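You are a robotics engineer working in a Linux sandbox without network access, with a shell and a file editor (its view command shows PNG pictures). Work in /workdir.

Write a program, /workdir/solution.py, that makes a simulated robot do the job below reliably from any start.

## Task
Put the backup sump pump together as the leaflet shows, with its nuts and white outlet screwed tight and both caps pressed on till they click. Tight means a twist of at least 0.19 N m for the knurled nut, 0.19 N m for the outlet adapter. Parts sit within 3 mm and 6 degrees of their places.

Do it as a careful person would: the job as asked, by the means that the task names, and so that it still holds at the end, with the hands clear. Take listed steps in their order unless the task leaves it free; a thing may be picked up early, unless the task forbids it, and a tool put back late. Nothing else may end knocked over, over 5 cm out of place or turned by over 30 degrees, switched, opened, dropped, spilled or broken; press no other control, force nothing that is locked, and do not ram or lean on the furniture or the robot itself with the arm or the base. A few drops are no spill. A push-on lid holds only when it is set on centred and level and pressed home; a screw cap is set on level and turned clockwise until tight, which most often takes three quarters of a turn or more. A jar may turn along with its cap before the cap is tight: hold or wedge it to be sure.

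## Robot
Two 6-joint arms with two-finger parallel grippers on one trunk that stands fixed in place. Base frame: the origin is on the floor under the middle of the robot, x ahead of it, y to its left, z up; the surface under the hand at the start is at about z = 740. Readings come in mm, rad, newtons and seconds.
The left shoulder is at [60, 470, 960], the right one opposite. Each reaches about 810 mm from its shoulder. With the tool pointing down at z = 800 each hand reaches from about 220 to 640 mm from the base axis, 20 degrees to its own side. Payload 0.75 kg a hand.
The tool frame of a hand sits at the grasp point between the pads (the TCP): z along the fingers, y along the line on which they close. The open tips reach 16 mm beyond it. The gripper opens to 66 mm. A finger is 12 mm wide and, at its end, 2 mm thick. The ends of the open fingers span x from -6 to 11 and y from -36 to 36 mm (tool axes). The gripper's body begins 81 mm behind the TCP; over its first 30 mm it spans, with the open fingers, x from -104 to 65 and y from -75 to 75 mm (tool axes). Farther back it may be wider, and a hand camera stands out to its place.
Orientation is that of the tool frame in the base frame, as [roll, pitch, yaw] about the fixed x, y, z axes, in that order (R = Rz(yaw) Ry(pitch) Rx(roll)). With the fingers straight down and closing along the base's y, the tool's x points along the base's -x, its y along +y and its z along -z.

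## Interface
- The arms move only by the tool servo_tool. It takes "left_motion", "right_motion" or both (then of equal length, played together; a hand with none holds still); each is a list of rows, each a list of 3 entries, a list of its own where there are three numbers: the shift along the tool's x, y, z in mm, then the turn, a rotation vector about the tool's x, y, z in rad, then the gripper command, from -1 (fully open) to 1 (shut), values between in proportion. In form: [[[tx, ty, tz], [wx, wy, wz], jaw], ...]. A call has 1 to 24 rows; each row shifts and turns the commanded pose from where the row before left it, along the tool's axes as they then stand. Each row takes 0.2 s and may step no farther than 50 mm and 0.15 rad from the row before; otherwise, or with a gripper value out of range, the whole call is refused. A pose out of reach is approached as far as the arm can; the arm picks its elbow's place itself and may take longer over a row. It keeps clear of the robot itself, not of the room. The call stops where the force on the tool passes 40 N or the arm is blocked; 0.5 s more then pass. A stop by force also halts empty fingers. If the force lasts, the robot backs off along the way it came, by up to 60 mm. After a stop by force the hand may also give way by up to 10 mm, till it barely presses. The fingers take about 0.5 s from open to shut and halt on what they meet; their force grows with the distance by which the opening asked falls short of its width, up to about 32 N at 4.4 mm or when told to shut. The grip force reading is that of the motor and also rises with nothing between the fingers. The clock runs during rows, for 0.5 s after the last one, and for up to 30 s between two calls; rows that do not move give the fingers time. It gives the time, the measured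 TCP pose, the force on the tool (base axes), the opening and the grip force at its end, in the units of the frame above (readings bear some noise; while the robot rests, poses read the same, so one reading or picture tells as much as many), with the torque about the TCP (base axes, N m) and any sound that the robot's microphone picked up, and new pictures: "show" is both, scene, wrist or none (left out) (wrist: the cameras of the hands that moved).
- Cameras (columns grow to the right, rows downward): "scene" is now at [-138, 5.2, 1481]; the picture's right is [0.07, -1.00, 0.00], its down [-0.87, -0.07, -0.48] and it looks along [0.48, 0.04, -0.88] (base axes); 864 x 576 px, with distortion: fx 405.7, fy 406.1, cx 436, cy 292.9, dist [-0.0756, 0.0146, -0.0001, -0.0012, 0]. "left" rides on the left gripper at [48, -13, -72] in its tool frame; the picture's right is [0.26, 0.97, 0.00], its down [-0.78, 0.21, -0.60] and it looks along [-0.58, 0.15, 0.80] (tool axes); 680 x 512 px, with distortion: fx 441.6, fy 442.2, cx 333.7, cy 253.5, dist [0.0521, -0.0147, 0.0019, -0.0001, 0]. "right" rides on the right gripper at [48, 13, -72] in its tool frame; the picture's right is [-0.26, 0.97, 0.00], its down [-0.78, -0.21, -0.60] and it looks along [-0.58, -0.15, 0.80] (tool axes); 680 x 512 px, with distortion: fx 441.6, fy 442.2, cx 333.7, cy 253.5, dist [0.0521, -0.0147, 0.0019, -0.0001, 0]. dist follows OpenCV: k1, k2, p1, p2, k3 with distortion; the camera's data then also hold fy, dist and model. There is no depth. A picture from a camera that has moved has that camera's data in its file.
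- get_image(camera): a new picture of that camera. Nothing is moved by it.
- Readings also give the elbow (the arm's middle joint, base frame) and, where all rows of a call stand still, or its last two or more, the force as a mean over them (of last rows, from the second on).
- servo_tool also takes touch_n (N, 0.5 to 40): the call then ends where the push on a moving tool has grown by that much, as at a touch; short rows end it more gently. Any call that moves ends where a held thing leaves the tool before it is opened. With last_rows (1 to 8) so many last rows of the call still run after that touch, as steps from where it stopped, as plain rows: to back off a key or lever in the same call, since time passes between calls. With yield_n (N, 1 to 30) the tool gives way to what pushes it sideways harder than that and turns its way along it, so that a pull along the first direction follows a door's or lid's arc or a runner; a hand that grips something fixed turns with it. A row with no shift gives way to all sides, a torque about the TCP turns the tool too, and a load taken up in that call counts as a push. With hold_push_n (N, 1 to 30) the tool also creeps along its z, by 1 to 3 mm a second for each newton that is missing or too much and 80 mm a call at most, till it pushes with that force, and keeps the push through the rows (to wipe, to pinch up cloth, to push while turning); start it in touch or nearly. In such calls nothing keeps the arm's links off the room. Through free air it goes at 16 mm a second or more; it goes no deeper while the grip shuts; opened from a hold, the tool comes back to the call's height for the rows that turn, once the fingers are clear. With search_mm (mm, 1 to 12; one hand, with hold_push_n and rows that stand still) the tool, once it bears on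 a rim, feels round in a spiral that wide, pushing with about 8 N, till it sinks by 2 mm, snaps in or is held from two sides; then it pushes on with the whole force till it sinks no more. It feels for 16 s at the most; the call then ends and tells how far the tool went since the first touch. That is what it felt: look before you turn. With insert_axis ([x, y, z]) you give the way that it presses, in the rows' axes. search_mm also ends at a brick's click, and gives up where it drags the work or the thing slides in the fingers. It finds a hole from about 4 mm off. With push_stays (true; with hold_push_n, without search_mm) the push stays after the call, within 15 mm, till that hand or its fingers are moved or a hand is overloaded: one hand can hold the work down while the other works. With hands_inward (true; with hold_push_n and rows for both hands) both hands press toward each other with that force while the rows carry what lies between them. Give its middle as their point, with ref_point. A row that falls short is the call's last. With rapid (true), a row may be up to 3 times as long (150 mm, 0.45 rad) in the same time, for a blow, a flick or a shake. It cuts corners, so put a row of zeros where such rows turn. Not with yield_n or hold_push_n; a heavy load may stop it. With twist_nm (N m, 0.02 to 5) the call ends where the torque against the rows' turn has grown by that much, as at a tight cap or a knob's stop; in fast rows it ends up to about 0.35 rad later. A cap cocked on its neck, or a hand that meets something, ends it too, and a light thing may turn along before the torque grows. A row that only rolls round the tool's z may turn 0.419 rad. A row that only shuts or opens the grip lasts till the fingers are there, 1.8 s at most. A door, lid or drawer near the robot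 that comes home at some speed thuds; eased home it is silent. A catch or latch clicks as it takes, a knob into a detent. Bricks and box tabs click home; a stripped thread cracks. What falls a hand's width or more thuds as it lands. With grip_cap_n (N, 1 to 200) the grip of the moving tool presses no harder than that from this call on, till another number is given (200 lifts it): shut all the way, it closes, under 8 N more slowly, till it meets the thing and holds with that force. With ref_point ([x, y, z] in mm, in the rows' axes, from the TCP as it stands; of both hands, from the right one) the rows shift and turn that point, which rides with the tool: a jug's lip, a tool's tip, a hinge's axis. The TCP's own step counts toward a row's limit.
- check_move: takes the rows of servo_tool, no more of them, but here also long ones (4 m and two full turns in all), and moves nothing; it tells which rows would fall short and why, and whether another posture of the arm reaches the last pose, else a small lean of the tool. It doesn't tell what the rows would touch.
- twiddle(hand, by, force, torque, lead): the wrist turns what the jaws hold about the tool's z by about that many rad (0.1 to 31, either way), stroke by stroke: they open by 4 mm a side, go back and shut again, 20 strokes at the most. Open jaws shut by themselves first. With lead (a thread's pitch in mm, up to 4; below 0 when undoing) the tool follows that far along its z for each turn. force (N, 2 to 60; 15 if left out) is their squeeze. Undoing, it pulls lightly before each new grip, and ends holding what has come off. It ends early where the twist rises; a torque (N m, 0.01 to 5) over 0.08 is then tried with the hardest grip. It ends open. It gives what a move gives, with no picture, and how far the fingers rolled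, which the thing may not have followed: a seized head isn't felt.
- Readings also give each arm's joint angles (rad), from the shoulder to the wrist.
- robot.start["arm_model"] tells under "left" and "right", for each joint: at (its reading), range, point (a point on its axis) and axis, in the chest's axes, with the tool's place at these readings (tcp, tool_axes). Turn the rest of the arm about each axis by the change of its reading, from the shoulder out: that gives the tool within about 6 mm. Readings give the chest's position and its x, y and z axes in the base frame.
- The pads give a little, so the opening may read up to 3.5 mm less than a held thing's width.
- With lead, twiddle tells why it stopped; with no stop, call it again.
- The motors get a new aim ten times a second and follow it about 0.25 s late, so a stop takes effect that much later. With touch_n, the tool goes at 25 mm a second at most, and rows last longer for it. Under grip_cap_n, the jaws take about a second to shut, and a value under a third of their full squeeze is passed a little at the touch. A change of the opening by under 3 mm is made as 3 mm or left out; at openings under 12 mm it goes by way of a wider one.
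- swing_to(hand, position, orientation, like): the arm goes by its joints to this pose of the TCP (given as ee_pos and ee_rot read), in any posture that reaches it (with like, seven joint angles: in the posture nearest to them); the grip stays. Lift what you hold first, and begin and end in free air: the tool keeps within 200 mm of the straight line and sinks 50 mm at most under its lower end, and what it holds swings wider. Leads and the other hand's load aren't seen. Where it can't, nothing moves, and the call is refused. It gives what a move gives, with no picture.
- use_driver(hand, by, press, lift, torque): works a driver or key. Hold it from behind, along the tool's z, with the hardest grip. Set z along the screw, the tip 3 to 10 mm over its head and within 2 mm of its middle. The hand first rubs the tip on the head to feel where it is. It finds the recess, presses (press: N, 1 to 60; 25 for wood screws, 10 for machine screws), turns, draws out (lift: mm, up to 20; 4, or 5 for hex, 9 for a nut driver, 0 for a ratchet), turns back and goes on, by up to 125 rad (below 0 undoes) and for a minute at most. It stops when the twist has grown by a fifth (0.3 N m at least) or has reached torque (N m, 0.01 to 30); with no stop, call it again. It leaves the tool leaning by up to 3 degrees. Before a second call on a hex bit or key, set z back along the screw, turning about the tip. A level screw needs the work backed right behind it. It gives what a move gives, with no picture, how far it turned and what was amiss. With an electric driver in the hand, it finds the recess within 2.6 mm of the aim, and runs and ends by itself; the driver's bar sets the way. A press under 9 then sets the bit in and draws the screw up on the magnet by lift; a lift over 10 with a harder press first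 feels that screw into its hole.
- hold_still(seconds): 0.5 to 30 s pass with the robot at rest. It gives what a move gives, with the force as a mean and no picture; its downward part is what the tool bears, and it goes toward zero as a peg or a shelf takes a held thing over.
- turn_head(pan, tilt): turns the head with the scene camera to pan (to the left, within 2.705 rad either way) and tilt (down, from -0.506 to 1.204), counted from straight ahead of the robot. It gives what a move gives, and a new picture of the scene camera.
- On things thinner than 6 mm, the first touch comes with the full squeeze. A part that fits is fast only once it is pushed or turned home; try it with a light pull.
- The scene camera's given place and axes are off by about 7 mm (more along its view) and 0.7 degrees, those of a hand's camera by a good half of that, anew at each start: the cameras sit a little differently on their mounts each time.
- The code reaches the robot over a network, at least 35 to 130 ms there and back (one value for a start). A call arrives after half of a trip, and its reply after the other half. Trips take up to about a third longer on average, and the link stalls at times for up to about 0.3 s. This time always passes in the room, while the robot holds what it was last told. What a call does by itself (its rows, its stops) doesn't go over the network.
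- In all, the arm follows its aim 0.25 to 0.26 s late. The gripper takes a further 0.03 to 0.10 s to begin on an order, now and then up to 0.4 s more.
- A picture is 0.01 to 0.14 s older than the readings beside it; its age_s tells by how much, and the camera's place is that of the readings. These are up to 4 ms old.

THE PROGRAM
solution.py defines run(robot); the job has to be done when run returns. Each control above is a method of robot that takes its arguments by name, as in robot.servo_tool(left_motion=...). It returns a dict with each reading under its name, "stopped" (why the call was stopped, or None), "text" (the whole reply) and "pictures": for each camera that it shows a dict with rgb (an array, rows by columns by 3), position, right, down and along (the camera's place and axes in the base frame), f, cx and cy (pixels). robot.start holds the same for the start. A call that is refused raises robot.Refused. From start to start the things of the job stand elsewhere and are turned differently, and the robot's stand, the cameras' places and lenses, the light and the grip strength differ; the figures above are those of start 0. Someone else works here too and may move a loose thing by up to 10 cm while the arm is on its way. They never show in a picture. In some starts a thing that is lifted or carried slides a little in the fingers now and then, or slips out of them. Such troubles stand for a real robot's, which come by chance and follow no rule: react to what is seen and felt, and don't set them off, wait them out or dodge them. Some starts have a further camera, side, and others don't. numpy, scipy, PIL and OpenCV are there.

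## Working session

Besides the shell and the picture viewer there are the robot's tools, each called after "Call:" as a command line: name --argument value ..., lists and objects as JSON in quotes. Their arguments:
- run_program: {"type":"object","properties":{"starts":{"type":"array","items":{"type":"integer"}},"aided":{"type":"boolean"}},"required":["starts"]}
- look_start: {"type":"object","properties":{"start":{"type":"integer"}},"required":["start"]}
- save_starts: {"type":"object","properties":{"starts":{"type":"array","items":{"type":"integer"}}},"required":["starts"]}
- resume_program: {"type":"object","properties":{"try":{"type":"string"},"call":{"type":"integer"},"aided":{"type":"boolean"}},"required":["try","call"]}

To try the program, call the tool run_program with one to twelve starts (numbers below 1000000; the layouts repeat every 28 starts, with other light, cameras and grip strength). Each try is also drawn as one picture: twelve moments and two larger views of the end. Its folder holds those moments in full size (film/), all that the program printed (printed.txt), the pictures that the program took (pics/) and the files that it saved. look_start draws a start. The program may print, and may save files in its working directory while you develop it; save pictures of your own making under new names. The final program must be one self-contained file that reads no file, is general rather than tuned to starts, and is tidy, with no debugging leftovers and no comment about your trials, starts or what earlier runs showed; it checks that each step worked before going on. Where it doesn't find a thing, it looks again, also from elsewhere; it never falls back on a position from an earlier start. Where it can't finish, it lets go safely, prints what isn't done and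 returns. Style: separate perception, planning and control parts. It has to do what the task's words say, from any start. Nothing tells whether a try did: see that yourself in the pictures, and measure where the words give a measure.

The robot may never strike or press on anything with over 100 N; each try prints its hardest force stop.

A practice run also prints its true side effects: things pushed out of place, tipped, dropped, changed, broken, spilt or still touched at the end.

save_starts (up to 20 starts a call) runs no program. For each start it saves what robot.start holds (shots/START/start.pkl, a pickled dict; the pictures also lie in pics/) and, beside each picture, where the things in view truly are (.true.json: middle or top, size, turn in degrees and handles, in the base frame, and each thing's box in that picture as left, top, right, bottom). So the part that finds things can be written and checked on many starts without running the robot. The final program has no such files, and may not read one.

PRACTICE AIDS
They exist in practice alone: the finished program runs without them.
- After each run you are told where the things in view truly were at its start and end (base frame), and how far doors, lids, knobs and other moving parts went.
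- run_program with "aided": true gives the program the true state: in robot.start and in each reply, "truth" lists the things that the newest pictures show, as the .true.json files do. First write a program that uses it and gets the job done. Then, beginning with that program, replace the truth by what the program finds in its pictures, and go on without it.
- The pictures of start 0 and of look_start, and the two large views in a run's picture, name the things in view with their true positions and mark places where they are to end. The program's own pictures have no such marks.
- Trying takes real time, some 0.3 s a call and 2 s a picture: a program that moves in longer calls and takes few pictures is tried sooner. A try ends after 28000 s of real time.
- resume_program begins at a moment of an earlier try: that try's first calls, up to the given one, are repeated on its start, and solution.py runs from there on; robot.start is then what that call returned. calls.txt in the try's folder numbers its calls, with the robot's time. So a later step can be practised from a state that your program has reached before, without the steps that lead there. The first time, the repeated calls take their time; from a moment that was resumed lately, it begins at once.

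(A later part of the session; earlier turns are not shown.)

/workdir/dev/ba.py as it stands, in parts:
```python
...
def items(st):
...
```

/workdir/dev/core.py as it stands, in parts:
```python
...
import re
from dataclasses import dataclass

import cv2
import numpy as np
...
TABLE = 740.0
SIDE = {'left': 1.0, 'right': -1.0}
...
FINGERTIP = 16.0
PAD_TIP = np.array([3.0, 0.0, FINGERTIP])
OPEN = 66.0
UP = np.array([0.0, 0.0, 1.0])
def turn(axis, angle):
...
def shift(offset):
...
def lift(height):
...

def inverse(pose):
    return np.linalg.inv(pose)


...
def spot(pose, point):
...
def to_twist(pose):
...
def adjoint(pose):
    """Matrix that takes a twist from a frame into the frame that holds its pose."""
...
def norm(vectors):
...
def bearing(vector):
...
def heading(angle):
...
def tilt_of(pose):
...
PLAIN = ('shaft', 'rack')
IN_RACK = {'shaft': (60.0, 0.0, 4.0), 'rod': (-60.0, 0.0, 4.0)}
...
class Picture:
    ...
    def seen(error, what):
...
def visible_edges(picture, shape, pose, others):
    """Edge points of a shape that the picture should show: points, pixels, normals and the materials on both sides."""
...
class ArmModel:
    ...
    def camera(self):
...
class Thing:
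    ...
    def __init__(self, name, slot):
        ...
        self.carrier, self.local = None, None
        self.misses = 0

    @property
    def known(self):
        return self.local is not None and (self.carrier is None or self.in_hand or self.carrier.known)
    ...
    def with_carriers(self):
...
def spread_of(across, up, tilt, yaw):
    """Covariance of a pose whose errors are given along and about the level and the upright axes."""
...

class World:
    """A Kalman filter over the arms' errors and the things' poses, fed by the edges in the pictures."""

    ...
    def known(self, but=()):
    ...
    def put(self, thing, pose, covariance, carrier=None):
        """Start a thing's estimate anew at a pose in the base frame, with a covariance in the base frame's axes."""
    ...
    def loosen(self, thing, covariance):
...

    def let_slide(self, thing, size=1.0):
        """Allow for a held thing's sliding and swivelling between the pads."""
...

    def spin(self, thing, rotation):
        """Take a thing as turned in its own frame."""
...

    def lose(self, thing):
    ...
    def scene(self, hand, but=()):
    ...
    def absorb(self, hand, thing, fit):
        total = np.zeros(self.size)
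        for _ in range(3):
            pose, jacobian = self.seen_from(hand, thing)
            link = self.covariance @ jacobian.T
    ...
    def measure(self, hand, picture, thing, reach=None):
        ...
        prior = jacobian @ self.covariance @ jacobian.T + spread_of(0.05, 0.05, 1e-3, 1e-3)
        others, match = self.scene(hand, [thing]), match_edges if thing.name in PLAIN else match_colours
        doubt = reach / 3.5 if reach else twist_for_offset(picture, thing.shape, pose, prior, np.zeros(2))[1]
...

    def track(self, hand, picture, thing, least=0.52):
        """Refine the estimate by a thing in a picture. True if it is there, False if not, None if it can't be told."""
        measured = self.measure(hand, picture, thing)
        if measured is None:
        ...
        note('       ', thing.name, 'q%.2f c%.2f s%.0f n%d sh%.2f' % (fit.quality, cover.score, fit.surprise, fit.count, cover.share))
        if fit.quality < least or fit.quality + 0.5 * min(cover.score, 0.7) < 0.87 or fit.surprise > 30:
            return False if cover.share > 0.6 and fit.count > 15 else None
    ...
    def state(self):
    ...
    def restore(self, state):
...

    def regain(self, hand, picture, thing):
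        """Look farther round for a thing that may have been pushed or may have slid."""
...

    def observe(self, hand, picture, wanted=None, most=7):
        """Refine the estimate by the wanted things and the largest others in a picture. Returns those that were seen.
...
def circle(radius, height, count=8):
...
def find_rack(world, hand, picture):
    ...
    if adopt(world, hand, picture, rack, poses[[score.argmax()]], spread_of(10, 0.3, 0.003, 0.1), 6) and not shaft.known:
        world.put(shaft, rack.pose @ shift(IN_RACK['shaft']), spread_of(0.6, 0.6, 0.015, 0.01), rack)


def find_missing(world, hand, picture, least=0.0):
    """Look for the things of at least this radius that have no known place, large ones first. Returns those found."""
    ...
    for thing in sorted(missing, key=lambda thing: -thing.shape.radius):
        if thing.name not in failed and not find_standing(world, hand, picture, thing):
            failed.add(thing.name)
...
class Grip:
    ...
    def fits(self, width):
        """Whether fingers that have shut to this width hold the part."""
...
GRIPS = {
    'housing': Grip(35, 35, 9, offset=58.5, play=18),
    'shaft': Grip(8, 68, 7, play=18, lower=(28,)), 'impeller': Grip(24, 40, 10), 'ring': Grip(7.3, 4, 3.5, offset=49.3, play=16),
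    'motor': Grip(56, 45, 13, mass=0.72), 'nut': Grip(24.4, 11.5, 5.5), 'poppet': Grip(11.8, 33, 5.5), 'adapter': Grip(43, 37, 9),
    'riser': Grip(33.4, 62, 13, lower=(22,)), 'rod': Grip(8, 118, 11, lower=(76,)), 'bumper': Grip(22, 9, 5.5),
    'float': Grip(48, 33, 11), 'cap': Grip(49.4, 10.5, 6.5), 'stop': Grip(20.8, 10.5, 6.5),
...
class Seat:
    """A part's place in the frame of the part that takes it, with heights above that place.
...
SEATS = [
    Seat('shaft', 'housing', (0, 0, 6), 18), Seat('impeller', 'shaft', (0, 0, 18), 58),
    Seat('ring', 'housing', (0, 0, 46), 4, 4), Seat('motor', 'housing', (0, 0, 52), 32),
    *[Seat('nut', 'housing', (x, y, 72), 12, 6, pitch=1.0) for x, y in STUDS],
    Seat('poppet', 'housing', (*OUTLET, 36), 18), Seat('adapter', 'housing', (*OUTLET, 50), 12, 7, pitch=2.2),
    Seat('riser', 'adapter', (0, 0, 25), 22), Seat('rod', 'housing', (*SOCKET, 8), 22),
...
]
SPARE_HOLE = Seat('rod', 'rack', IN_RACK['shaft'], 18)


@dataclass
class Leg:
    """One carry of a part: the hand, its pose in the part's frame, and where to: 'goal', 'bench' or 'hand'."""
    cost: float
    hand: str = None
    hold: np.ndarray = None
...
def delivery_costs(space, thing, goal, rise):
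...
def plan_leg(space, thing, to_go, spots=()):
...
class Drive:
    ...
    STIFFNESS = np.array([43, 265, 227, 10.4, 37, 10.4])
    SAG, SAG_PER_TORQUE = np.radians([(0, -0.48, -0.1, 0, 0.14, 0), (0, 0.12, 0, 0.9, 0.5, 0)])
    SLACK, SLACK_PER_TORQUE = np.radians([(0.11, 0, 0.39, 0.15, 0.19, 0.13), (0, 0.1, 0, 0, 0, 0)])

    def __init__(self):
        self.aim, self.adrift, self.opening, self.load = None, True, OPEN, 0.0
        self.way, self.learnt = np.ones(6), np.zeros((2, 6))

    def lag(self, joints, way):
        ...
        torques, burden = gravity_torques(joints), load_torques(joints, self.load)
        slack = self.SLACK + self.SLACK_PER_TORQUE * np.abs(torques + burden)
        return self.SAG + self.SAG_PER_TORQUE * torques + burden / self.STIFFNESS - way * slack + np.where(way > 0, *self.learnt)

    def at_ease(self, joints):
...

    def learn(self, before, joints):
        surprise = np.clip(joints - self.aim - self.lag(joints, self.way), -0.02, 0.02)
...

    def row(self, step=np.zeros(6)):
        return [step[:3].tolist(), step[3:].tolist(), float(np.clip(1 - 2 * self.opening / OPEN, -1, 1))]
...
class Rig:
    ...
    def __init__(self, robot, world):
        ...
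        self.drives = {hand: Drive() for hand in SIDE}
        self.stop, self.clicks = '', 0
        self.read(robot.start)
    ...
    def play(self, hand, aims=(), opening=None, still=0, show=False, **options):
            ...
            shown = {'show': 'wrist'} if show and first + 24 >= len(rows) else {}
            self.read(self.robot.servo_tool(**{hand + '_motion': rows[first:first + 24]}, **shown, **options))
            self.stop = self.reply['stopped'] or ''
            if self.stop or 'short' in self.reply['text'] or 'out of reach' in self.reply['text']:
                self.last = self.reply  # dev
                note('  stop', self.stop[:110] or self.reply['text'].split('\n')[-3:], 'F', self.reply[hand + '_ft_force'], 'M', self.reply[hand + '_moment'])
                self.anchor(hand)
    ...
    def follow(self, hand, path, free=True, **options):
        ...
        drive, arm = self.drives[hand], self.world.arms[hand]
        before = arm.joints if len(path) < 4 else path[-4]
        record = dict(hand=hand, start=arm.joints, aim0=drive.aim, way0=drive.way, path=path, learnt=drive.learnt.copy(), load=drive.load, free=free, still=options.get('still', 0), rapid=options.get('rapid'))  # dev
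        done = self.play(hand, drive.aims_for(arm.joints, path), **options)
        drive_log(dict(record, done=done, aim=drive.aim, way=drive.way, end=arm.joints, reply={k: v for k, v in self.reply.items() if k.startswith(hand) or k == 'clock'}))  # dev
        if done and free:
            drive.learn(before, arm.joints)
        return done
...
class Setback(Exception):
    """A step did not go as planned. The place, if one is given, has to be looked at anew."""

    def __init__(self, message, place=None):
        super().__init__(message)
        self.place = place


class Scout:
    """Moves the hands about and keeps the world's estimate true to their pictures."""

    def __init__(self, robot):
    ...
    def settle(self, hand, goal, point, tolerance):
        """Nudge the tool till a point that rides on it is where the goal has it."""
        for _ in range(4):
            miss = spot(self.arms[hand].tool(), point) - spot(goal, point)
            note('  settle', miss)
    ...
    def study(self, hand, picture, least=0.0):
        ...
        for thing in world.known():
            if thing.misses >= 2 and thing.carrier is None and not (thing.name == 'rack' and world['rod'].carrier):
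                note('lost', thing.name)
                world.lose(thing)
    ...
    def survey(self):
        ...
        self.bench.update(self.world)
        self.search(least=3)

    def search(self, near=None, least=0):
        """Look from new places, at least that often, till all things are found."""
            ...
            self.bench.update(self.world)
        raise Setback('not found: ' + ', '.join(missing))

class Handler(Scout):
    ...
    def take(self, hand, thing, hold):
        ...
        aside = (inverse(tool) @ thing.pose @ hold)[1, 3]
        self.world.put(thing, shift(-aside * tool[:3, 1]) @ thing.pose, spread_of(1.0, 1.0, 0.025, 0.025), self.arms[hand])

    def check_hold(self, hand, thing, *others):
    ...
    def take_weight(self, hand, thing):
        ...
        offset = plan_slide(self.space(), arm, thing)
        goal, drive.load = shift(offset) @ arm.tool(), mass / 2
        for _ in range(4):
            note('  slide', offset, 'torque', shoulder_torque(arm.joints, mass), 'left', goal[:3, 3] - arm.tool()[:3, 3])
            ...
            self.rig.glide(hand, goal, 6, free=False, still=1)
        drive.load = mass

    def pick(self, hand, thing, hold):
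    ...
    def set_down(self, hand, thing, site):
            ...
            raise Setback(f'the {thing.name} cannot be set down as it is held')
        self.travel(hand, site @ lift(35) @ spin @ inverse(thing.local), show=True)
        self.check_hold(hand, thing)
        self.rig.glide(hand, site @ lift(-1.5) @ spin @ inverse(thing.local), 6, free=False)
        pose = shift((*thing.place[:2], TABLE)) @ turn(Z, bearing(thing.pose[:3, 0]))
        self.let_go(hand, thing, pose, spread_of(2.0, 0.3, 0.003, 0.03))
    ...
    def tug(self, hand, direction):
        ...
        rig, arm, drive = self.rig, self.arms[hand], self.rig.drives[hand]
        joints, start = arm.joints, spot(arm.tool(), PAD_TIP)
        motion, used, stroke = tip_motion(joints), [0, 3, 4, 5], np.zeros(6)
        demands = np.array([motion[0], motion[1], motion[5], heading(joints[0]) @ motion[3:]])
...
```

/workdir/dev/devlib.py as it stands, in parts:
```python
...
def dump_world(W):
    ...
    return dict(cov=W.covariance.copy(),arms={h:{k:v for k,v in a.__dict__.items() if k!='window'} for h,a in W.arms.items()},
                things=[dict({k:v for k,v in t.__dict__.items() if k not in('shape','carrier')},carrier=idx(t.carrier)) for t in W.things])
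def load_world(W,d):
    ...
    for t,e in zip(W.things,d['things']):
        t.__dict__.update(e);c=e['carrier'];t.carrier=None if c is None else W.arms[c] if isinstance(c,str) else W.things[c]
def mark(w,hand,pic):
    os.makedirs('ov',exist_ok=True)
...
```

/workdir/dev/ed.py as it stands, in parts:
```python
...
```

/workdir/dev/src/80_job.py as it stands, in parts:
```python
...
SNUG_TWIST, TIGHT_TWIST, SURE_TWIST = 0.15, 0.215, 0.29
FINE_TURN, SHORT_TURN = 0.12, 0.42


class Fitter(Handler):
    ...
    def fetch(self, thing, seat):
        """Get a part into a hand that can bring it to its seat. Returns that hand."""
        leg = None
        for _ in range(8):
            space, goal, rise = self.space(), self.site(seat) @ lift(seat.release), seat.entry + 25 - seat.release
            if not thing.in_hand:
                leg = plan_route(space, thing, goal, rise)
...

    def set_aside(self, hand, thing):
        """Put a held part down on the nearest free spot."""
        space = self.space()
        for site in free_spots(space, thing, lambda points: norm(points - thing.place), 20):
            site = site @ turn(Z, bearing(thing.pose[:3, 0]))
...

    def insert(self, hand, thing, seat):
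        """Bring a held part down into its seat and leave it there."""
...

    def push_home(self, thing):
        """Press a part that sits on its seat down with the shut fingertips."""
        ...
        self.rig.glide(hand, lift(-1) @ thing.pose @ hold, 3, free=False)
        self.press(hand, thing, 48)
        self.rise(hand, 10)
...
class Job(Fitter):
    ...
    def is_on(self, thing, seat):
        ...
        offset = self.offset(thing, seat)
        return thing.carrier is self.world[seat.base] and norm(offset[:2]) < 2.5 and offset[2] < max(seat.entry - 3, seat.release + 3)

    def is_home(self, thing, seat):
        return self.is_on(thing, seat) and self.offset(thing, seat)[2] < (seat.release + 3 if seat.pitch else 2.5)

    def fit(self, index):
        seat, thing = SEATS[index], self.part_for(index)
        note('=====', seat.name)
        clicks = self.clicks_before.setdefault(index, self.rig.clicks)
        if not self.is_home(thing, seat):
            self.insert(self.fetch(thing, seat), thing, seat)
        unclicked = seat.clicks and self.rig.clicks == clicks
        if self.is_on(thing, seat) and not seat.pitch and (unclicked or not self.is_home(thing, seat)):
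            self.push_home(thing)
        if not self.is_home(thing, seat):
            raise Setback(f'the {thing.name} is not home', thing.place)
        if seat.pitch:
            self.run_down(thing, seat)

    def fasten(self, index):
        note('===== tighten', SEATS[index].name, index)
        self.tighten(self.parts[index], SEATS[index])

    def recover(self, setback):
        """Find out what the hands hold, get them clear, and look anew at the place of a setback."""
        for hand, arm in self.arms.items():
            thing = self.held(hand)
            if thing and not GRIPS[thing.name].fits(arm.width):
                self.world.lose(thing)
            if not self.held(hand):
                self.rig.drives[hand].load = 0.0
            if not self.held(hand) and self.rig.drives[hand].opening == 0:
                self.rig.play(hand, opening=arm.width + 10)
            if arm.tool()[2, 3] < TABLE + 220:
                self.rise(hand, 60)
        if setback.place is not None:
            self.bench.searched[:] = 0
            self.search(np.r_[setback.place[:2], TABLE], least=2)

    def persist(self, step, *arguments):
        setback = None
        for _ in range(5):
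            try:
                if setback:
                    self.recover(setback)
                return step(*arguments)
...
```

View /workdir/view/a.png

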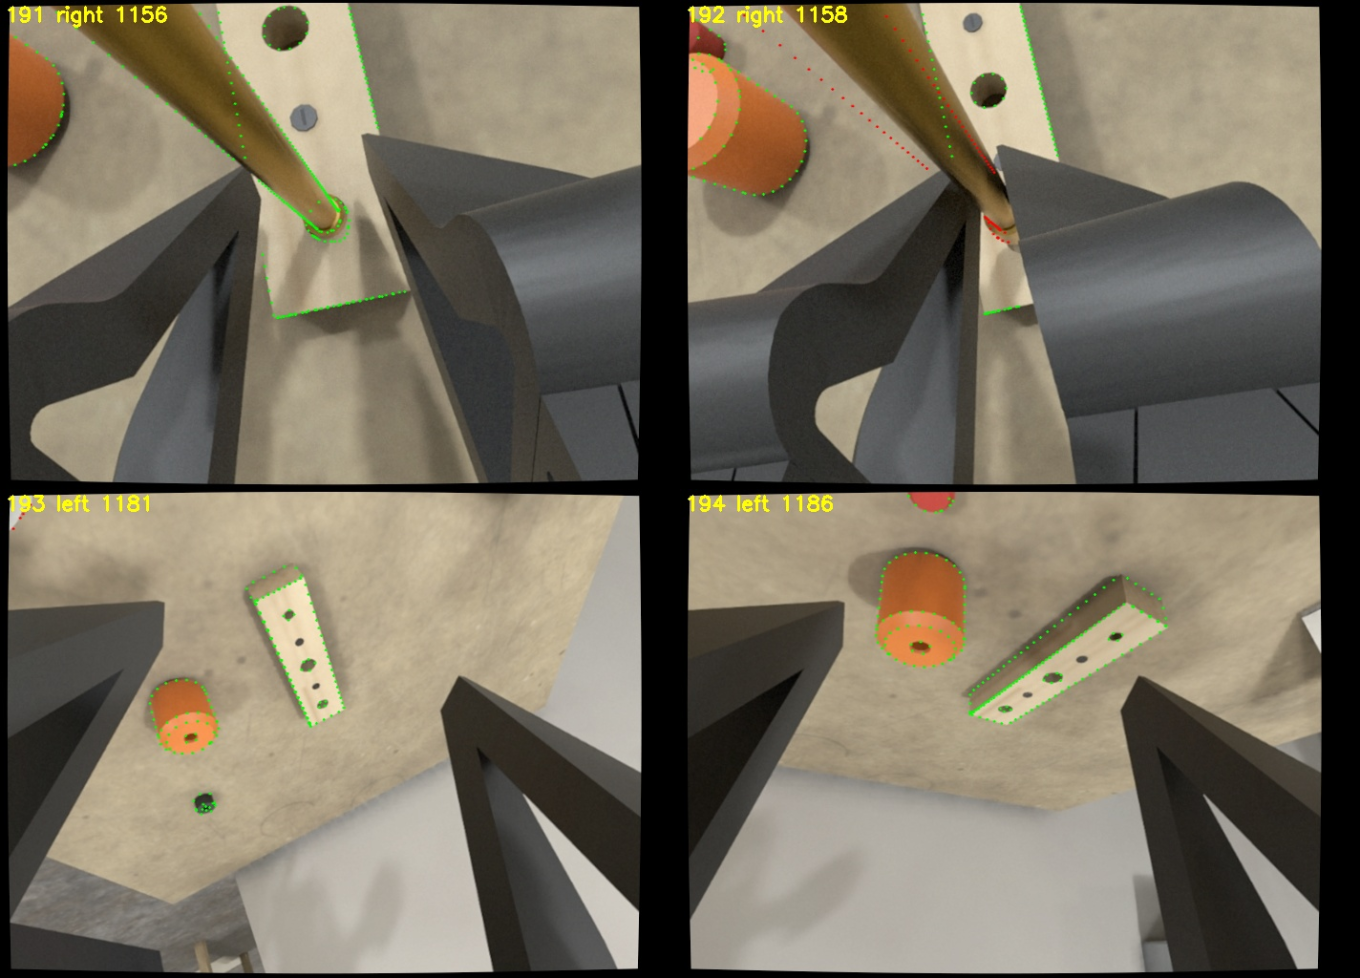

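```bash
cd /workdir/dev; cp -r src old/src_0830; cat > e1.py <<'E'
from ed import *
# ---- drive
sub('60',"np.radians([(0, -0.48, -0.1, 0, 0.14, 0), (0, 0.12, 0, 0.9, 0.5, 0)])","np.radians([(0, 0.05, 0.5, 0, 0, 0), (0, 0.135, 0, 0.5, 0.3, 0)])")
sub('60',"np.radians([(0.11, 0, 0.39, 0.15, 0.19, 0.13), (0, 0.1, 0, 0, 0, 0)])\n","""np.radians([(0.11, 0.2, 0.39, 0.13, 0.19, 0.15), (0, 0.075, 0, 0, 0, 0)])
    # For each joint, the spread of its sag and of its slack: at first, and what a long move adds.
    DOUBT, DRIFT = np.radians([[(0.1, 0.05), (0.5, 0.15), (0.5, 0.12), (0.1, 0.08), (0.2, 0.06), (0.15, 0.06)],
                               [(0.05, 0.02), (0.1, 0.06), (0.12, 0.08), (0.08, 0.06), (0.1, 0.02), (0.08, 0.02)]])
    JITTER = np.radians([0.13, 0.18, 0.26, 0.2, 0.24, 0.22])
""")
sub('60',"self.way, self.learnt = np.ones(6), np.zeros((2, 6))","self.way, self.learnt, self.covariance = np.ones(6), np.zeros((6, 2)), np.eye(2) * self.DOUBT[:, None] ** 2")
sub('60',"""        slack = self.SLACK + self.SLACK_PER_TORQUE * np.abs(torques + burden)
        return self.SAG + self.SAG_PER_TORQUE * torques + burden / self.STIFFNESS - way * slack + np.where(way > 0, *self.learnt)
""","""        sag = self.SAG + self.SAG_PER_TORQUE * torques + burden / self.STIFFNESS + self.learnt[:, 0]
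        return sag - way * (self.SLACK + self.SLACK_PER_TORQUE * np.abs(torques + burden) + self.learnt[:, 1])
""")
span('60',"    def learn(self, before, joints):","    def row(",'''    def bear(self, load):
        """Take up or give up a load in kg, after which the sag has to be learnt anew."""
        if load != self.load:
            self.load, self.learnt, self.unloaded = load, *((self.learnt.copy(), self.learnt) if not self.load else
                                                            (self.learnt if load else self.unloaded, self.unloaded))
            self.covariance += np.eye(2) * (self.DOUBT[:, None] / 2) ** 2

    def learn(self, start, joints):
        """A Kalman step on the sag and the slack, by where a free move has left the joints."""
        self.covariance += np.eye(2) * self.DRIFT[:, None] ** 2 * np.minimum(1, np.abs(joints - start) / 0.17)[:, None, None]
        surprise = np.clip(joints - self.aim - self.lag(joints, self.way), -0.02, 0.02)
        telling = ((joints - start) * self.way > np.radians(0.1)) | (surprise * self.way < 0) | (np.abs(joints - start) > 0.1)
        effect = np.stack([np.ones(6), -self.way], -1)
        link = np.einsum('jab,jb->ja', self.covariance, effect)
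        gain = link * (telling / ((link * effect).sum(1) + self.JITTER ** 2))[:, None]
        self.learnt = self.learnt + gain * surprise[:, None]
        self.covariance -= gain[:, :, None] * link[:, None]

''')
sub('60','''            self.load, self.learnt, self.unloaded = load, *((self.learnt.copy(), self.learnt) if not self.load else
                                                            (self.learnt if load else self.unloaded, self.unloaded))
''','''            self.unloaded = self.unloaded if self.load else self.learnt
            self.load, self.learnt = load, self.unloaded
''')
sub('60',"self.aim, self.adrift, self.opening, self.load = None, True, OPEN, 0.0","self.aim, self.adrift, self.opening, self.load, self.unloaded = None, True, OPEN, 0.0, None")
sub('60',"        before = arm.joints if len(path) < 4 else path[-4]\n","        start = arm.joints\n")
sub('60',"drive.aims_for(arm.joints, path)","drive.aims_for(start, path)")
sub('60',"drive.learn(before, arm.joints)","drive.learn(start, arm.joints)")
sub('60',"""            self.read(self.robot.servo_tool(**{hand + '_motion': rows[first:first + 24]}, **shown, **options))
            self.stop = self.reply['stopped'] or ''
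            if self.stop or""","""            self.read(self.robot.servo_tool(**{hand + '_motion': rows[first:first + 24]}, **shown, **options))
            if self.reply['stopped'] or""")
sub('60',"                self.last = self.reply  # dev\n","")
sub('60',"self.stop[:110] or self.reply['text']","(self.reply['stopped'] or '')[:110] or self.reply['text']")
sub('60',"self.stop, self.clicks = '', 0","self.clicks = 0")
sub('70',"        goal, drive.load = shift(offset) @ arm.tool(), mass / 2\n","        goal = shift(offset) @ arm.tool()\n        drive.bear(mass / 2)\n")
sub('70',"        drive.load = mass\n","        drive.bear(mass)\n")
sub('70',"self.rig.drives[hand].load = 0.0","self.rig.drives[hand].bear(0.0)")

# ---- world
span('40',"    def let_slide(self, thing, size=1.0):","    def spin(",'''    def let_slide(self, thing, spreads=(0.3, 0.08, 0.3, 0.003, 0.01, 0.003)):
        """Allow for a held thing's sliding and swivelling between the pads, along and about the tool's axes."""
        motion = adjoint(inverse(thing.local) @ PADS) * spreads
        self.covariance[thing.slot, thing.slot] += motion @ motion.T

''')
sub('10',"def inverse(pose):","PADS = lift(FINGERTIP - 6)\n\n\ndef inverse(pose):")
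sub('40',"        self.misses = 0\n\n    @property\n    def known","        self.misses, self.fixed = 0, False\n\n    @property\n    def known")
sub('40',"""    def track(self, hand, picture, thing, least=0.52):
        \"\"\"Refine the estimate by a thing in a picture. True if it is there, False if not, None if it can't be told.\"\"\"
""","""    def track(self, hand, picture, thing, edges=0.52, both=0.87):
        \"\"\"Refine the estimate by a thing in a picture. True if it is there, False if not, None if it can't be told.

        Its edges have to agree by so much, and its edges and colours together by so much.
        \"\"\"
""")
sub('40',"fit.quality < least or fit.quality + 0.5 * min(cover.score, 0.7) < 0.87","fit.quality < edges or fit.quality + 0.5 * min(cover.score, 0.7) < both")
span('40',"    def regain(self, hand, picture, thing):","    def observe(",'''    def slid_poses(self, hand, picture, thing):
        """The poses between the pads in which a held thing best agrees with a picture's colours."""
        to_camera, others = inverse(self.arms[hand].camera()) @ thing.carrier.tool(), self.scene(hand, [thing])
        swivels = PADS @ turn(Y, np.radians(np.arange(-32, 33, 4))) @ inverse(PADS) @ thing.local
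        poses = [shift((x, 0, 0)) @ swivel @ lift(z) for swivel in swivels for x in (-4, 0, 4) for z in (-14, -7, 0, 6)]
        covers = [matcher(thing)(picture, thing.shape, to_camera @ pose, others) for pose in poses]
        return [poses[index] for index in np.argsort([-cover.score * min(1, cover.area / 300) for cover in covers])[:4]]

    def regain(self, hand, picture, thing):
        """Look farther round for a thing that may have been pushed or may have slid, and then make do with a fair fit."""
        before, loose = self.state(), thing.carrier is not None or thing.name == 'ring'

        def widen():
            if thing.in_hand:
                self.let_slide(thing, SLIDING)
                yield
                for pose in self.slid_poses(hand, picture, thing):
                    thing.local = pose
                    self.let_slide(thing, SLIDING)
                    yield
            for size in () if thing.in_hand else (3.0, 9.0):
                self.loosen(thing, spread_of(size, size * loose, 0.025 * size * loose, 0.015 * size))
                yield

        for _ in widen():
            if self.track(hand, picture, thing, 0.66, 0.8 if thing.in_hand else 0.87):
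                break
            self.restore(before)
        else:
            if not self.track(hand, picture, thing, 0.42, 0.6 if thing.in_hand else 0.75):
                return False
        thing.misses = 0
        return True

''')
sub('40',"self.scene(hand, [thing]), match_edges if thing.name in PLAIN else match_colours","self.scene(hand, [thing]), matcher(thing)")
sub('40',"class World:",'''def matcher(thing):
    return match_edges if thing.name in PLAIN else match_colours


# How far a part may be off, along and about the tool's axes, when it has been gripped or has slid.
SLIDING = (2.0, 0.5, 2.0, 0.02, 0.05, 0.02)


class World:''')

# ---- skills
sub('70','''    """A step did not go as planned. The place, if one is given, has to be looked at anew."""

    def __init__(self, message, place=None):
        super().__init__(message)
        self.place = place
''','''    """A step did not go as planned. The place, if one is given, has to be looked at anew."""

    def __init__(self, message, place=None):
        super().__init__(message)
        self.place = place


class DeadEnd(Exception):
    """The job can't go on."""
''')
sub('70',"        raise Setback('not found: ' + ', '.join(missing))","        raise DeadEnd('not found: ' + ', '.join(missing))")
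sub('70',"""            if thing.misses >= 2 and thing.carrier is None and not (thing.name == 'rack' and world['rod'].carrier):
""","""            if thing.misses >= 2 and not (thing.fixed or thing.in_hand or thing.name == 'shaft' or world.regain(hand, picture, thing)):
""")
sub('70',"        self.search(least=3)\n","        self.search(least=3)\n        self.world['rack'].fixed = True\n")
sub('70',"""spread_of(1.0, 1.0, 0.025, 0.025), self.arms[hand])
""","""spread_of(0.1, 0.1, 0.002, 0.02), self.arms[hand])
        self.world.let_slide(thing, SLIDING)
""")
sub('70',"""        self.travel(hand, site @ lift(35) @ spin @ inverse(thing.local), show=True)
        self.check_hold(hand, thing)
""","""        self.travel(hand, site @ lift(35) @ spin @ inverse(thing.local), show=True)
        self.world.let_slide(thing)
        self.look(hand, thing)
""")
sub('70',"""        for _ in range(4):
            miss =""","""        for _ in range(3):
            miss =""")

# ---- job
span('80',"    def insert(self, hand, thing, seat):","    def push_home(",'''    def holding_at(self, thing, seat, spin, height, aside=(0.0, 0.0)):
        """The tool pose that has a held part this high over its seat."""
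        return self.site(seat) @ shift((*aside, height)) @ spin @ inverse(thing.local)

    def lower(self, hand, thing, seat, tool, step):
        """Move a held part down against whatever it meets. Returns how high over its seat it is then seen."""
        self.rig.glide(hand, tool, step, free=False, still=1, show=True)
        self.world.let_slide(thing)
        self.check_hold(hand, thing)
        note('  lowered', self.offset(thing, seat), 'tilt', np.degrees(tilt_of(thing.pose)), self.rig.reply[hand + '_ft_force'])
        tell(self, thing.name, seat.base)
        return self.offset(thing, seat)[2]

    def insert(self, hand, thing, seat):
        """Bring a held part down into its seat, trying a little to each side if it meets a rim, and leave it there."""
        spin = best_spin(self.space(), hand, thing, self.site(seat) @ lift(seat.release), seat.entry + 25 - seat.release)
        goal, depth = partial(self.holding_at, thing, seat, spin), max(seat.entry - 9, seat.release - 2)
        self.make_way(hand)
        self.travel(hand, goal(seat.entry + 35), show=True)
        self.check_hold(hand, thing, self.world[seat.base].with_carriers()[-1])
        for aside in FEELING:
            for height in (14, 4):
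                self.rig.glide(hand, goal(seat.entry + height, aside), 8, still=1, show=True)
                self.check_hold(hand, thing)
                note('  at', self.offset(thing, seat), 'tilt', np.degrees(tilt_of(thing.pose)), aside)
            self.settle(hand, goal(seat.entry + 3, aside), thing.local[:3, 3], 0.9)
            height = self.lower(hand, thing, seat, goal(depth, aside), 4)
            if height < max(seat.entry - 3.5, seat.release + 1):
                break
        else:
            raise Setback(f'the {thing.name} does not go in', thing.place)
        if depth > seat.release - 2:
            self.lower(hand, thing, seat, goal(seat.release - 2), 6)
        self.leave(hand, thing, seat, spin)

    def leave(self, hand, thing, seat, spin):
        """Press a held part that has entered its seat home, unless it is to be screwed, and let it go."""
        base = self.world[seat.base]
        if seat.clicks:
            self.press(hand, 20)
        for force in () if seat.clicks or seat.pitch else (10, 18, 26):
            if self.offset(thing, seat)[2] > seat.release + 1.5:
                self.press(hand, force, show=True)
                self.world.let_slide(thing, SLIDING)
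                self.check_hold(hand, thing)
                note('  pressed', force, self.offset(thing, seat))
        height = self.offset(thing, seat)[2]
        height = height if seat.pitch or height > seat.release + 2 else 0
        self.let_go(hand, thing, self.site(seat) @ lift(height) @ spin, spread_of(0.5, 3.0, 0.02, 0.02), base)
        if seat.pitch and abs(self.offset(thing, seat)[2] - seat.release) < 2:
            self.world.put(thing, self.site(seat) @ lift(seat.release), spread_of(0.3, 0.05, 0.01, 0.02), base)
        note('  rests', self.offset(thing, seat), 'tilt', np.degrees(tilt_of(thing.pose)))
        tell(self, thing.name, seat.base)

    def press(self, hand, most, show=False):
        """Push down harder and harder, till something clicks or the force has grown by the most that is given."""
        rig, arm, drive = self.rig, self.arms[hand], self.rig.drives[hand]
        aim, joints, clicks = drive.aim, arm.joints, rig.clicks
        for force in np.linspace(0, most, 1 + most // 4)[1:]:
            done = rig.play(hand, [aim + drive.bias_for(joints, -push * UP) for push in (force - 2, force)], still=1)
            note('  press', force, 'F', rig.reply[hand + '_ft_force'], 'tip', spot(arm.tool(), PAD_TIP), 'w', arm.width, 'clicks', rig.clicks - clicks)
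            if not done or rig.clicks > clicks:
                break
        rig.ease(hand, show=show)

    def press_again(self, thing, seat):
        """Take a new hold on a part that sits too high on its seat, and press it down without lifting it."""
        leg = plan_leg(self.space(), thing, delivery_costs(self.space(thing), thing, self.site(seat), 40))
        if np.isinf(leg.cost):
            raise Setback(f'the fingers have no room to press on the {thing.name}')
        spin = turn(Z, bearing((inverse(self.site(seat)) @ thing.pose)[:3, 0]))
        self.make_way(leg.hand)
        self.take(leg.hand, thing, leg.hold)
        self.lower(leg.hand, thing, seat, self.holding_at(thing, seat, spin, -2), 4)
        self.leave(leg.hand, thing, seat, spin)

''')
sub('80',"self.press(hand, thing, 48)","self.press(hand, 48)")
sub('80',"FINE_TURN, SHORT_TURN = 0.12, 0.42\n","FINE_TURN, SHORT_TURN = 0.12, 0.42\nFEELING = np.vstack([np.zeros((2, 2)), 2.0 * heading(np.radians([0, 180, 120, 300, 240, 60]))[:, :2]])\n")
sub('00',"from dataclasses import dataclass\n","from dataclasses import dataclass\nfrom functools import partial\n")
sub('80',"""        leg = None
        for _ in range(8):
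""","""        leg = None
        self.empty_hands(but=thing)
        for _ in range(8):
""")
sub('80',"    def set_aside(self, hand, thing):",'''    def empty_hands(self, but=None):
        """Put away what the hands still hold after a setback."""
        for hand in SIDE:
            thing = self.held(hand)
            if thing and thing is not but:
                self.set_aside(hand, thing)

    def set_aside(self, hand, thing):''')
sub('80','''        """Put a held part down on the nearest free spot."""
        space = self.space()
''','''        """Put a held part down on the nearest free spot, or back into the rack."""
        space = self.space()
        for hole in rack_holes(self.world, thing):
            if best_spin(space, hand, thing, self.site(hole), hole.entry + 25) is not None:
                return self.insert(hand, thing, hole)
''')
sub('50',"SPARE_HOLE = Seat('rod', 'rack', IN_RACK['shaft'], 18)\n",'''SPARE_HOLE = Seat('rod', 'rack', IN_RACK['shaft'], 18)


def rack_holes(world, thing):
    """The holes of the rack that are free for a part that belongs there."""
    names = [name for name in IN_RACK if name == thing.name or world[name].fixed] if thing.name in IN_RACK else []
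    return [Seat(thing.name, 'rack', IN_RACK[name], 18) for name in names]
''')
s=open('src/80_job.py').read();i=s.index("    def fit(self, index):")
open('src/80_job.py','w').write(s[:i]+'''    def fit(self, index):
        seat, thing = SEATS[index], self.part_for(index)
        note('=====', seat.name)
        clicks = self.clicks_before.setdefault(index, self.rig.clicks)
        if not self.is_on(thing, seat):
            self.insert(self.fetch(thing, seat), thing, seat)
        if not self.is_on(thing, seat):
            raise Setback(f'the {thing.name} is not on its seat', thing.place)
        if seat.clicks and (self.rig.clicks == clicks or not self.is_home(thing, seat)):
            self.push_home(thing)
        elif not self.is_home(thing, seat):
            self.press_again(thing, seat)
        if not self.is_home(thing, seat):
            raise Setback(f'the {thing.name} is not home', thing.place)
        if seat.pitch:
            self.run_down(thing, seat)
        thing.fixed = True

    def fasten(self, index):
        note('===== tighten', SEATS[index].name, index)
        self.tighten(self.parts[index], SEATS[index])

    def back_off(self):
        """Find out what the hands hold, and get them clear."""
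        for hand, arm in self.arms.items():
            thing, drive = self.held(hand), self.rig.drives[hand]
            if thing and not GRIPS[thing.name].fits(arm.width):
                self.world.lose(thing)
            if not self.held(hand):
                drive.bear(0.0)
                if drive.opening == 0:
                    self.rig.play(hand, opening=arm.width + 10)
            if arm.tool()[2, 3] < TABLE + 220:
                self.rise(hand, 60)

    def review(self, place=None):
        """Look anew at a place, or else at that of a loose part that has not shown lately, and find what is missing."""
        doubtful = [thing.place for thing in self.world.known() if thing.loose and thing.misses >= 2]
        for place in doubtful[:1] if place is None else [place]:
            self.bench.searched[:] = 0
            self.search(np.r_[place[:2], TABLE], least=2)
        self.search()

    def persist(self, step, *arguments):
        """Do a step, starting it anew after each setback."""
        setback = None
        for _ in range(6):
            try:
                if setback:
                    self.back_off()
                if step != self.survey:
                    self.review(setback and setback.place)
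                return step(*arguments)
            except Setback as newest:
                note('SETBACK', newest)
                setback = newest
        raise DeadEnd(str(setback))

    def make_room(self):
        self.empty_hands()
        self.draw_near()

    def steps(self):
        """The steps of the job. Like screw parts are all run down first, and then tightened in two rounds."""
        steps = [(self.make_room,)]
        for name, group in itertools.groupby(range(len(SEATS)), lambda index: SEATS[index].name):
            group = list(group)
            steps += [(self.fit, index) for index in group]
            if SEATS[group[0]].pitch:
                steps += [(self.fasten, index) for index in group[::-1] * min(len(group), 2)]
        return steps

    def withdraw(self):
        """Put down what is held and take the hands out of the way."""
        self.back_off()
        try:
            self.empty_hands()
        except Setback as setback:
            print(f'Could not put a part down: {setback}.')
        for hand in SIDE:
            self.park(hand)

    def assemble(self):
        steps = [(self.survey,)] + self.steps()
        try:
            while steps:
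                self.persist(*steps[0])
                steps.pop(0)
        except DeadEnd as reason:
            left = dict.fromkeys(f'{step.__name__} the {SEATS[index[0]].name}' for step, *index in steps if index)
            print(f'Stopped: {reason}. Not done: {", ".join(left)}.')
        self.withdraw()


def run(robot):
    Job(robot).assemble()
''')
sub('80','''        return thing.carrier is self.world[seat.base] and norm(offset[:2]) < 2.5 and offset[2] < max(seat.entry - 3, seat.release + 3)''','''        deep = offset[2] < (seat.release + 3 if seat.pitch else max(seat.entry - 3, seat.release + 3))
        return thing.carrier is self.world[seat.base] and norm(offset[:2]) < 2.5 and deep''')
sub('80',"self.offset(thing, seat)[2] < (seat.release + 3 if seat.pitch else 2.5)","(seat.pitch > 0 or self.offset(thing, seat)[2] < 2.5)")
E
python e1.py; cat > y1.py <<'E'
def run(robot):
    robot=guard(robot,idle=400,total=4200)
    w,extra=begin(robot);steps=w.steps()
    first=extra.get('i',0)
    try:
        for i in range(first,len(steps)):
            s=steps[i];w.persist(*s);checkpoint(w,s[0].__name__+' '+(SEATS[s[1]].name if s[1:] else ''),i=i+1)
    except DeadEnd as e: note('GIVEN UP',e);print('given up',e)
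    w.withdraw()
    note('== end')
E
python build.py y1.py; cat t16.py; grep -n "ease" src/*.py
```

```text
# calibrate a part's model: free fit (no height prior) against the housing in the saved pictures
from vis import *
import core,glob
exec(open('devlib.py').read().split('def dump_world')[1].split('def mark')[0].join(['def dump_world','']))
def load(run,n):
    d=sorted(glob.glob(f'/workdir/runs/{run}*'))[-1];hand,data,st,truth=pickle.load(open(f'{d}/ov/{n:03d}.pkl','rb'))
    if data['rgb'].ndim<3: data['rgb']=cv2.imdecode(data['rgb'],1)
    W=World(['housing','rack']+[x.name for x in SEATS]);load_world(W,st);return W,hand,W.develop(hand,Picture(data)),truth
if __name__=='__main__':
  for r,h in ((12.3,17),(12.0,17),(11.8,17),(12.0,16.5)):
    SHAPES['nut']=lathe('mirror', (3, 0), (8, 0), (8, 3.9), (r, 3.9), (r, h), 'steel', (3, h), 'dark', (3, 0));o=[]
    for n in (1,4,8,12,16):
        W,hand,pic,T=load('022',n);nut=W.things[6];z=77.7-(n-1)*0.3
        W.put(nut,W['housing'].pose@shift((0,64,z)),spread_of(.3,4,.003,.01),W['housing']);W.observe(hand,pic);o.append(nut.local[:3,3]-(0,64,z))
    print(r,h,*o)
src/50_plan.py:195:    At the entry the two parts first meet, and at the release the fingers let go. A part with a pitch is then screwed
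src/50_plan.py:202:    release: float = 0.0
src/60_control.py:27:    def at_ease(self, joints):
src/60_control.py:100:        drive.aim, drive.adrift = drive.at_ease(joints), False
src/60_control.py:143:    def ease(self, hand, **options):
src/60_control.py:146:        self.play(hand, np.linspace(drive.aim, drive.at_ease(self.world.arms[hand].joints), 4)[1:], **options)
src/70_skills.py:253:        rig.play(hand, [drive.at_ease(joints) + gone * stroke + share * force
src/70_skills.py:255:        rig.ease(hand)
src/80_job.py:27:            space, goal, rise = self.space(), self.site(seat) @ lift(seat.release), seat.entry + 25 - seat.release
src/80_job.py:94:        spin = best_spin(self.space(), hand, thing, self.site(seat) @ lift(seat.release), seat.entry + 25 - seat.release)
src/80_job.py:95:        goal, depth = partial(self.holding_at, thing, seat, spin), max(seat.entry - 9, seat.release - 2)
src/80_job.py:106:            if height < max(seat.entry - 3.5, seat.release + 1):
src/80_job.py:110:        if depth > seat.release - 2:
src/80_job.py:111:            self.lower(hand, thing, seat, goal(seat.release - 2), 6)
src/80_job.py:120:            if self.offset(thing, seat)[2] > seat.release + 1.5:
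src/80_job.py:126:        height = height if seat.pitch or height > seat.release + 2 else 0
src/80_job.py:128:        if seat.pitch and abs(self.offset(thing, seat)[2] - seat.release) < 2:
src/80_job.py:129:            self.world.put(thing, self.site(seat) @ lift(seat.release), spread_of(0.3, 0.05, 0.01, 0.02), base)
src/80_job.py:142:        rig.ease(hand, show=show)
src/80_job.py:269:            goal, rise = self.site(seat) @ lift(seat.release), seat.entry + 25 - seat.release
src/80_job.py:276:        deep = offset[2] < (seat.release + 3 if seat.pitch else max(seat.entry - 3, seat.release + 3))
```

```bash
cd /workdir/dev; cat > e2.py <<'E'
from ed import *
span('80',"    def press(self, hand, most, show=False):","    def press_again(",'''    def press(self, hand, most, show=False):
        """Push down harder and harder, till something clicks or the force is the most that is given."""
        rig, arm, drive = self.rig, self.arms[hand], self.rig.drives[hand]
        clicks, bias = rig.clicks, drive.bias_for(arm.joints, -UP)
        aim = arm.joints - drive.lag(arm.joints, np.clip(bias * drive.STIFFNESS * 10, -1, 1))
        for force in np.linspace(0, most, 1 + most // 4)[1:]:
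            done = rig.play(hand, [aim + bias * push for push in (force - 2, force)], still=1)
            note('  press', force, 'F', rig.reply[hand + '_ft_force'], 'tip', spot(arm.tool(), PAD_TIP), 'w', arm.width, 'clicks', rig.clicks - clicks)
            if not done or rig.clicks > clicks:
                break
        rig.ease(hand, show=show)

''')
sub('80',"self.press(hand, 20)","self.press(hand, 24)")
sub('80',"(10, 18, 26)","(12, 20, 28)")
sub('40',"        self.misses, self.fixed = 0, False\n","        self.misses, self.fixed, self.haunt = 0, False, None\n")
sub('45',"def find_missing(",'''def find_in_haunt(world, hand, picture, thing):
    """Look for a part in the seat that it was last taken from or brought to."""
    carrier, place = thing.haunt
    for height in (0, 8, 16) if carrier.known else ():
        world.put(thing, carrier.pose @ shift(place) @ lift(height), spread_of(0.8, 4.0, 0.03, 0.02), carrier)
        if world.track(hand, picture, thing, 0.72, 1.0):
            return True
    world.lose(thing)
    return False


def find_missing(''')
sub('45',"""        if thing.name not in failed and not find_standing""","""        if thing.haunt and find_in_haunt(world, hand, picture, thing):
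            continue
        if thing.name not in failed and not find_standing""")
sub('45',"""spread_of(0.6, 0.6, 0.015, 0.01), rack)
""","""spread_of(0.6, 0.6, 0.015, 0.01), rack)
        shaft.haunt = (rack, IN_RACK['shaft'])
""")
sub('80',"""        self.check_hold(hand, thing, self.world[seat.base].with_carriers()[-1])
""","""        self.check_hold(hand, thing, self.world[seat.base].with_carriers()[-1])
        thing.haunt = (self.world[seat.base], seat.place)
""")
sub('70',"thing.in_hand or thing.name == 'shaft' or world.regain","thing.in_hand or thing.name == 'shaft' and not world['rack'].fixed or world.regain")
sub('70',"""            if thing.misses >= 2 and not (thing.fixed or thing.in_hand or thing.name == 'shaft' and not world['rack'].fixed or world.regain(hand, picture, thing)):
""","""            if thing.misses >= 2 and not (thing.fixed or thing.in_hand or world.regain(hand, picture, thing)):
""")
s=open('devlib.py').read()
s=s.replace("if k not in('shape','carrier')},carrier=idx(t.carrier))","if k not in('shape','carrier')},carrier=idx(t.carrier),haunt=t.haunt and (idx(t.haunt[0]),t.haunt[1]))")
s=s.replace("else W.things[c]\n","else W.things[c];t.haunt=t.haunt and (W.things[t.haunt[0]],t.haunt[1])\n")
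open('devlib.py','w').write(s)
E
python e2.py; python build.py y1.py; cat > t30.py <<'E'
from t16 import *
import time
core.note=lambda *a: print(*a)
for run,n,name in (('040_start4',192,'rod'),):
    W,hand,pic,T=load(run,n);th=W[name];l0=th.local.copy();t=time.time()
    print(W.regain(hand,pic,th),time.time()-t, to_twist(inverse(PADS)@th.local@inverse(l0)@PADS)*(1,1,1,57,57,57))
    im=np.ascontiguousarray(pic.rgb[...,::-1])
    for p in visible_edges(pic,th.shape,inverse(W.arms[hand].camera())@th.pose,[])[1]: cv2.circle(im,tuple(np.rint(p).astype(int)),1,(0,255,0),-1)
    cv2.imwrite('/workdir/view/a.png',im)
E
OMP_NUM_THREADS=1 python t30.py
```

```text
        rod q0.52 c0.23 s14 n122 sh0.67
        rod q0.60 c0.53 s1 n75 sh0.05
        rod q0.97 c0.90 s1 n133 sh0.40
True 1.061567783355713 [ 4.03  0.45 -3.75  0.88 -0.78  0.9 ]
```

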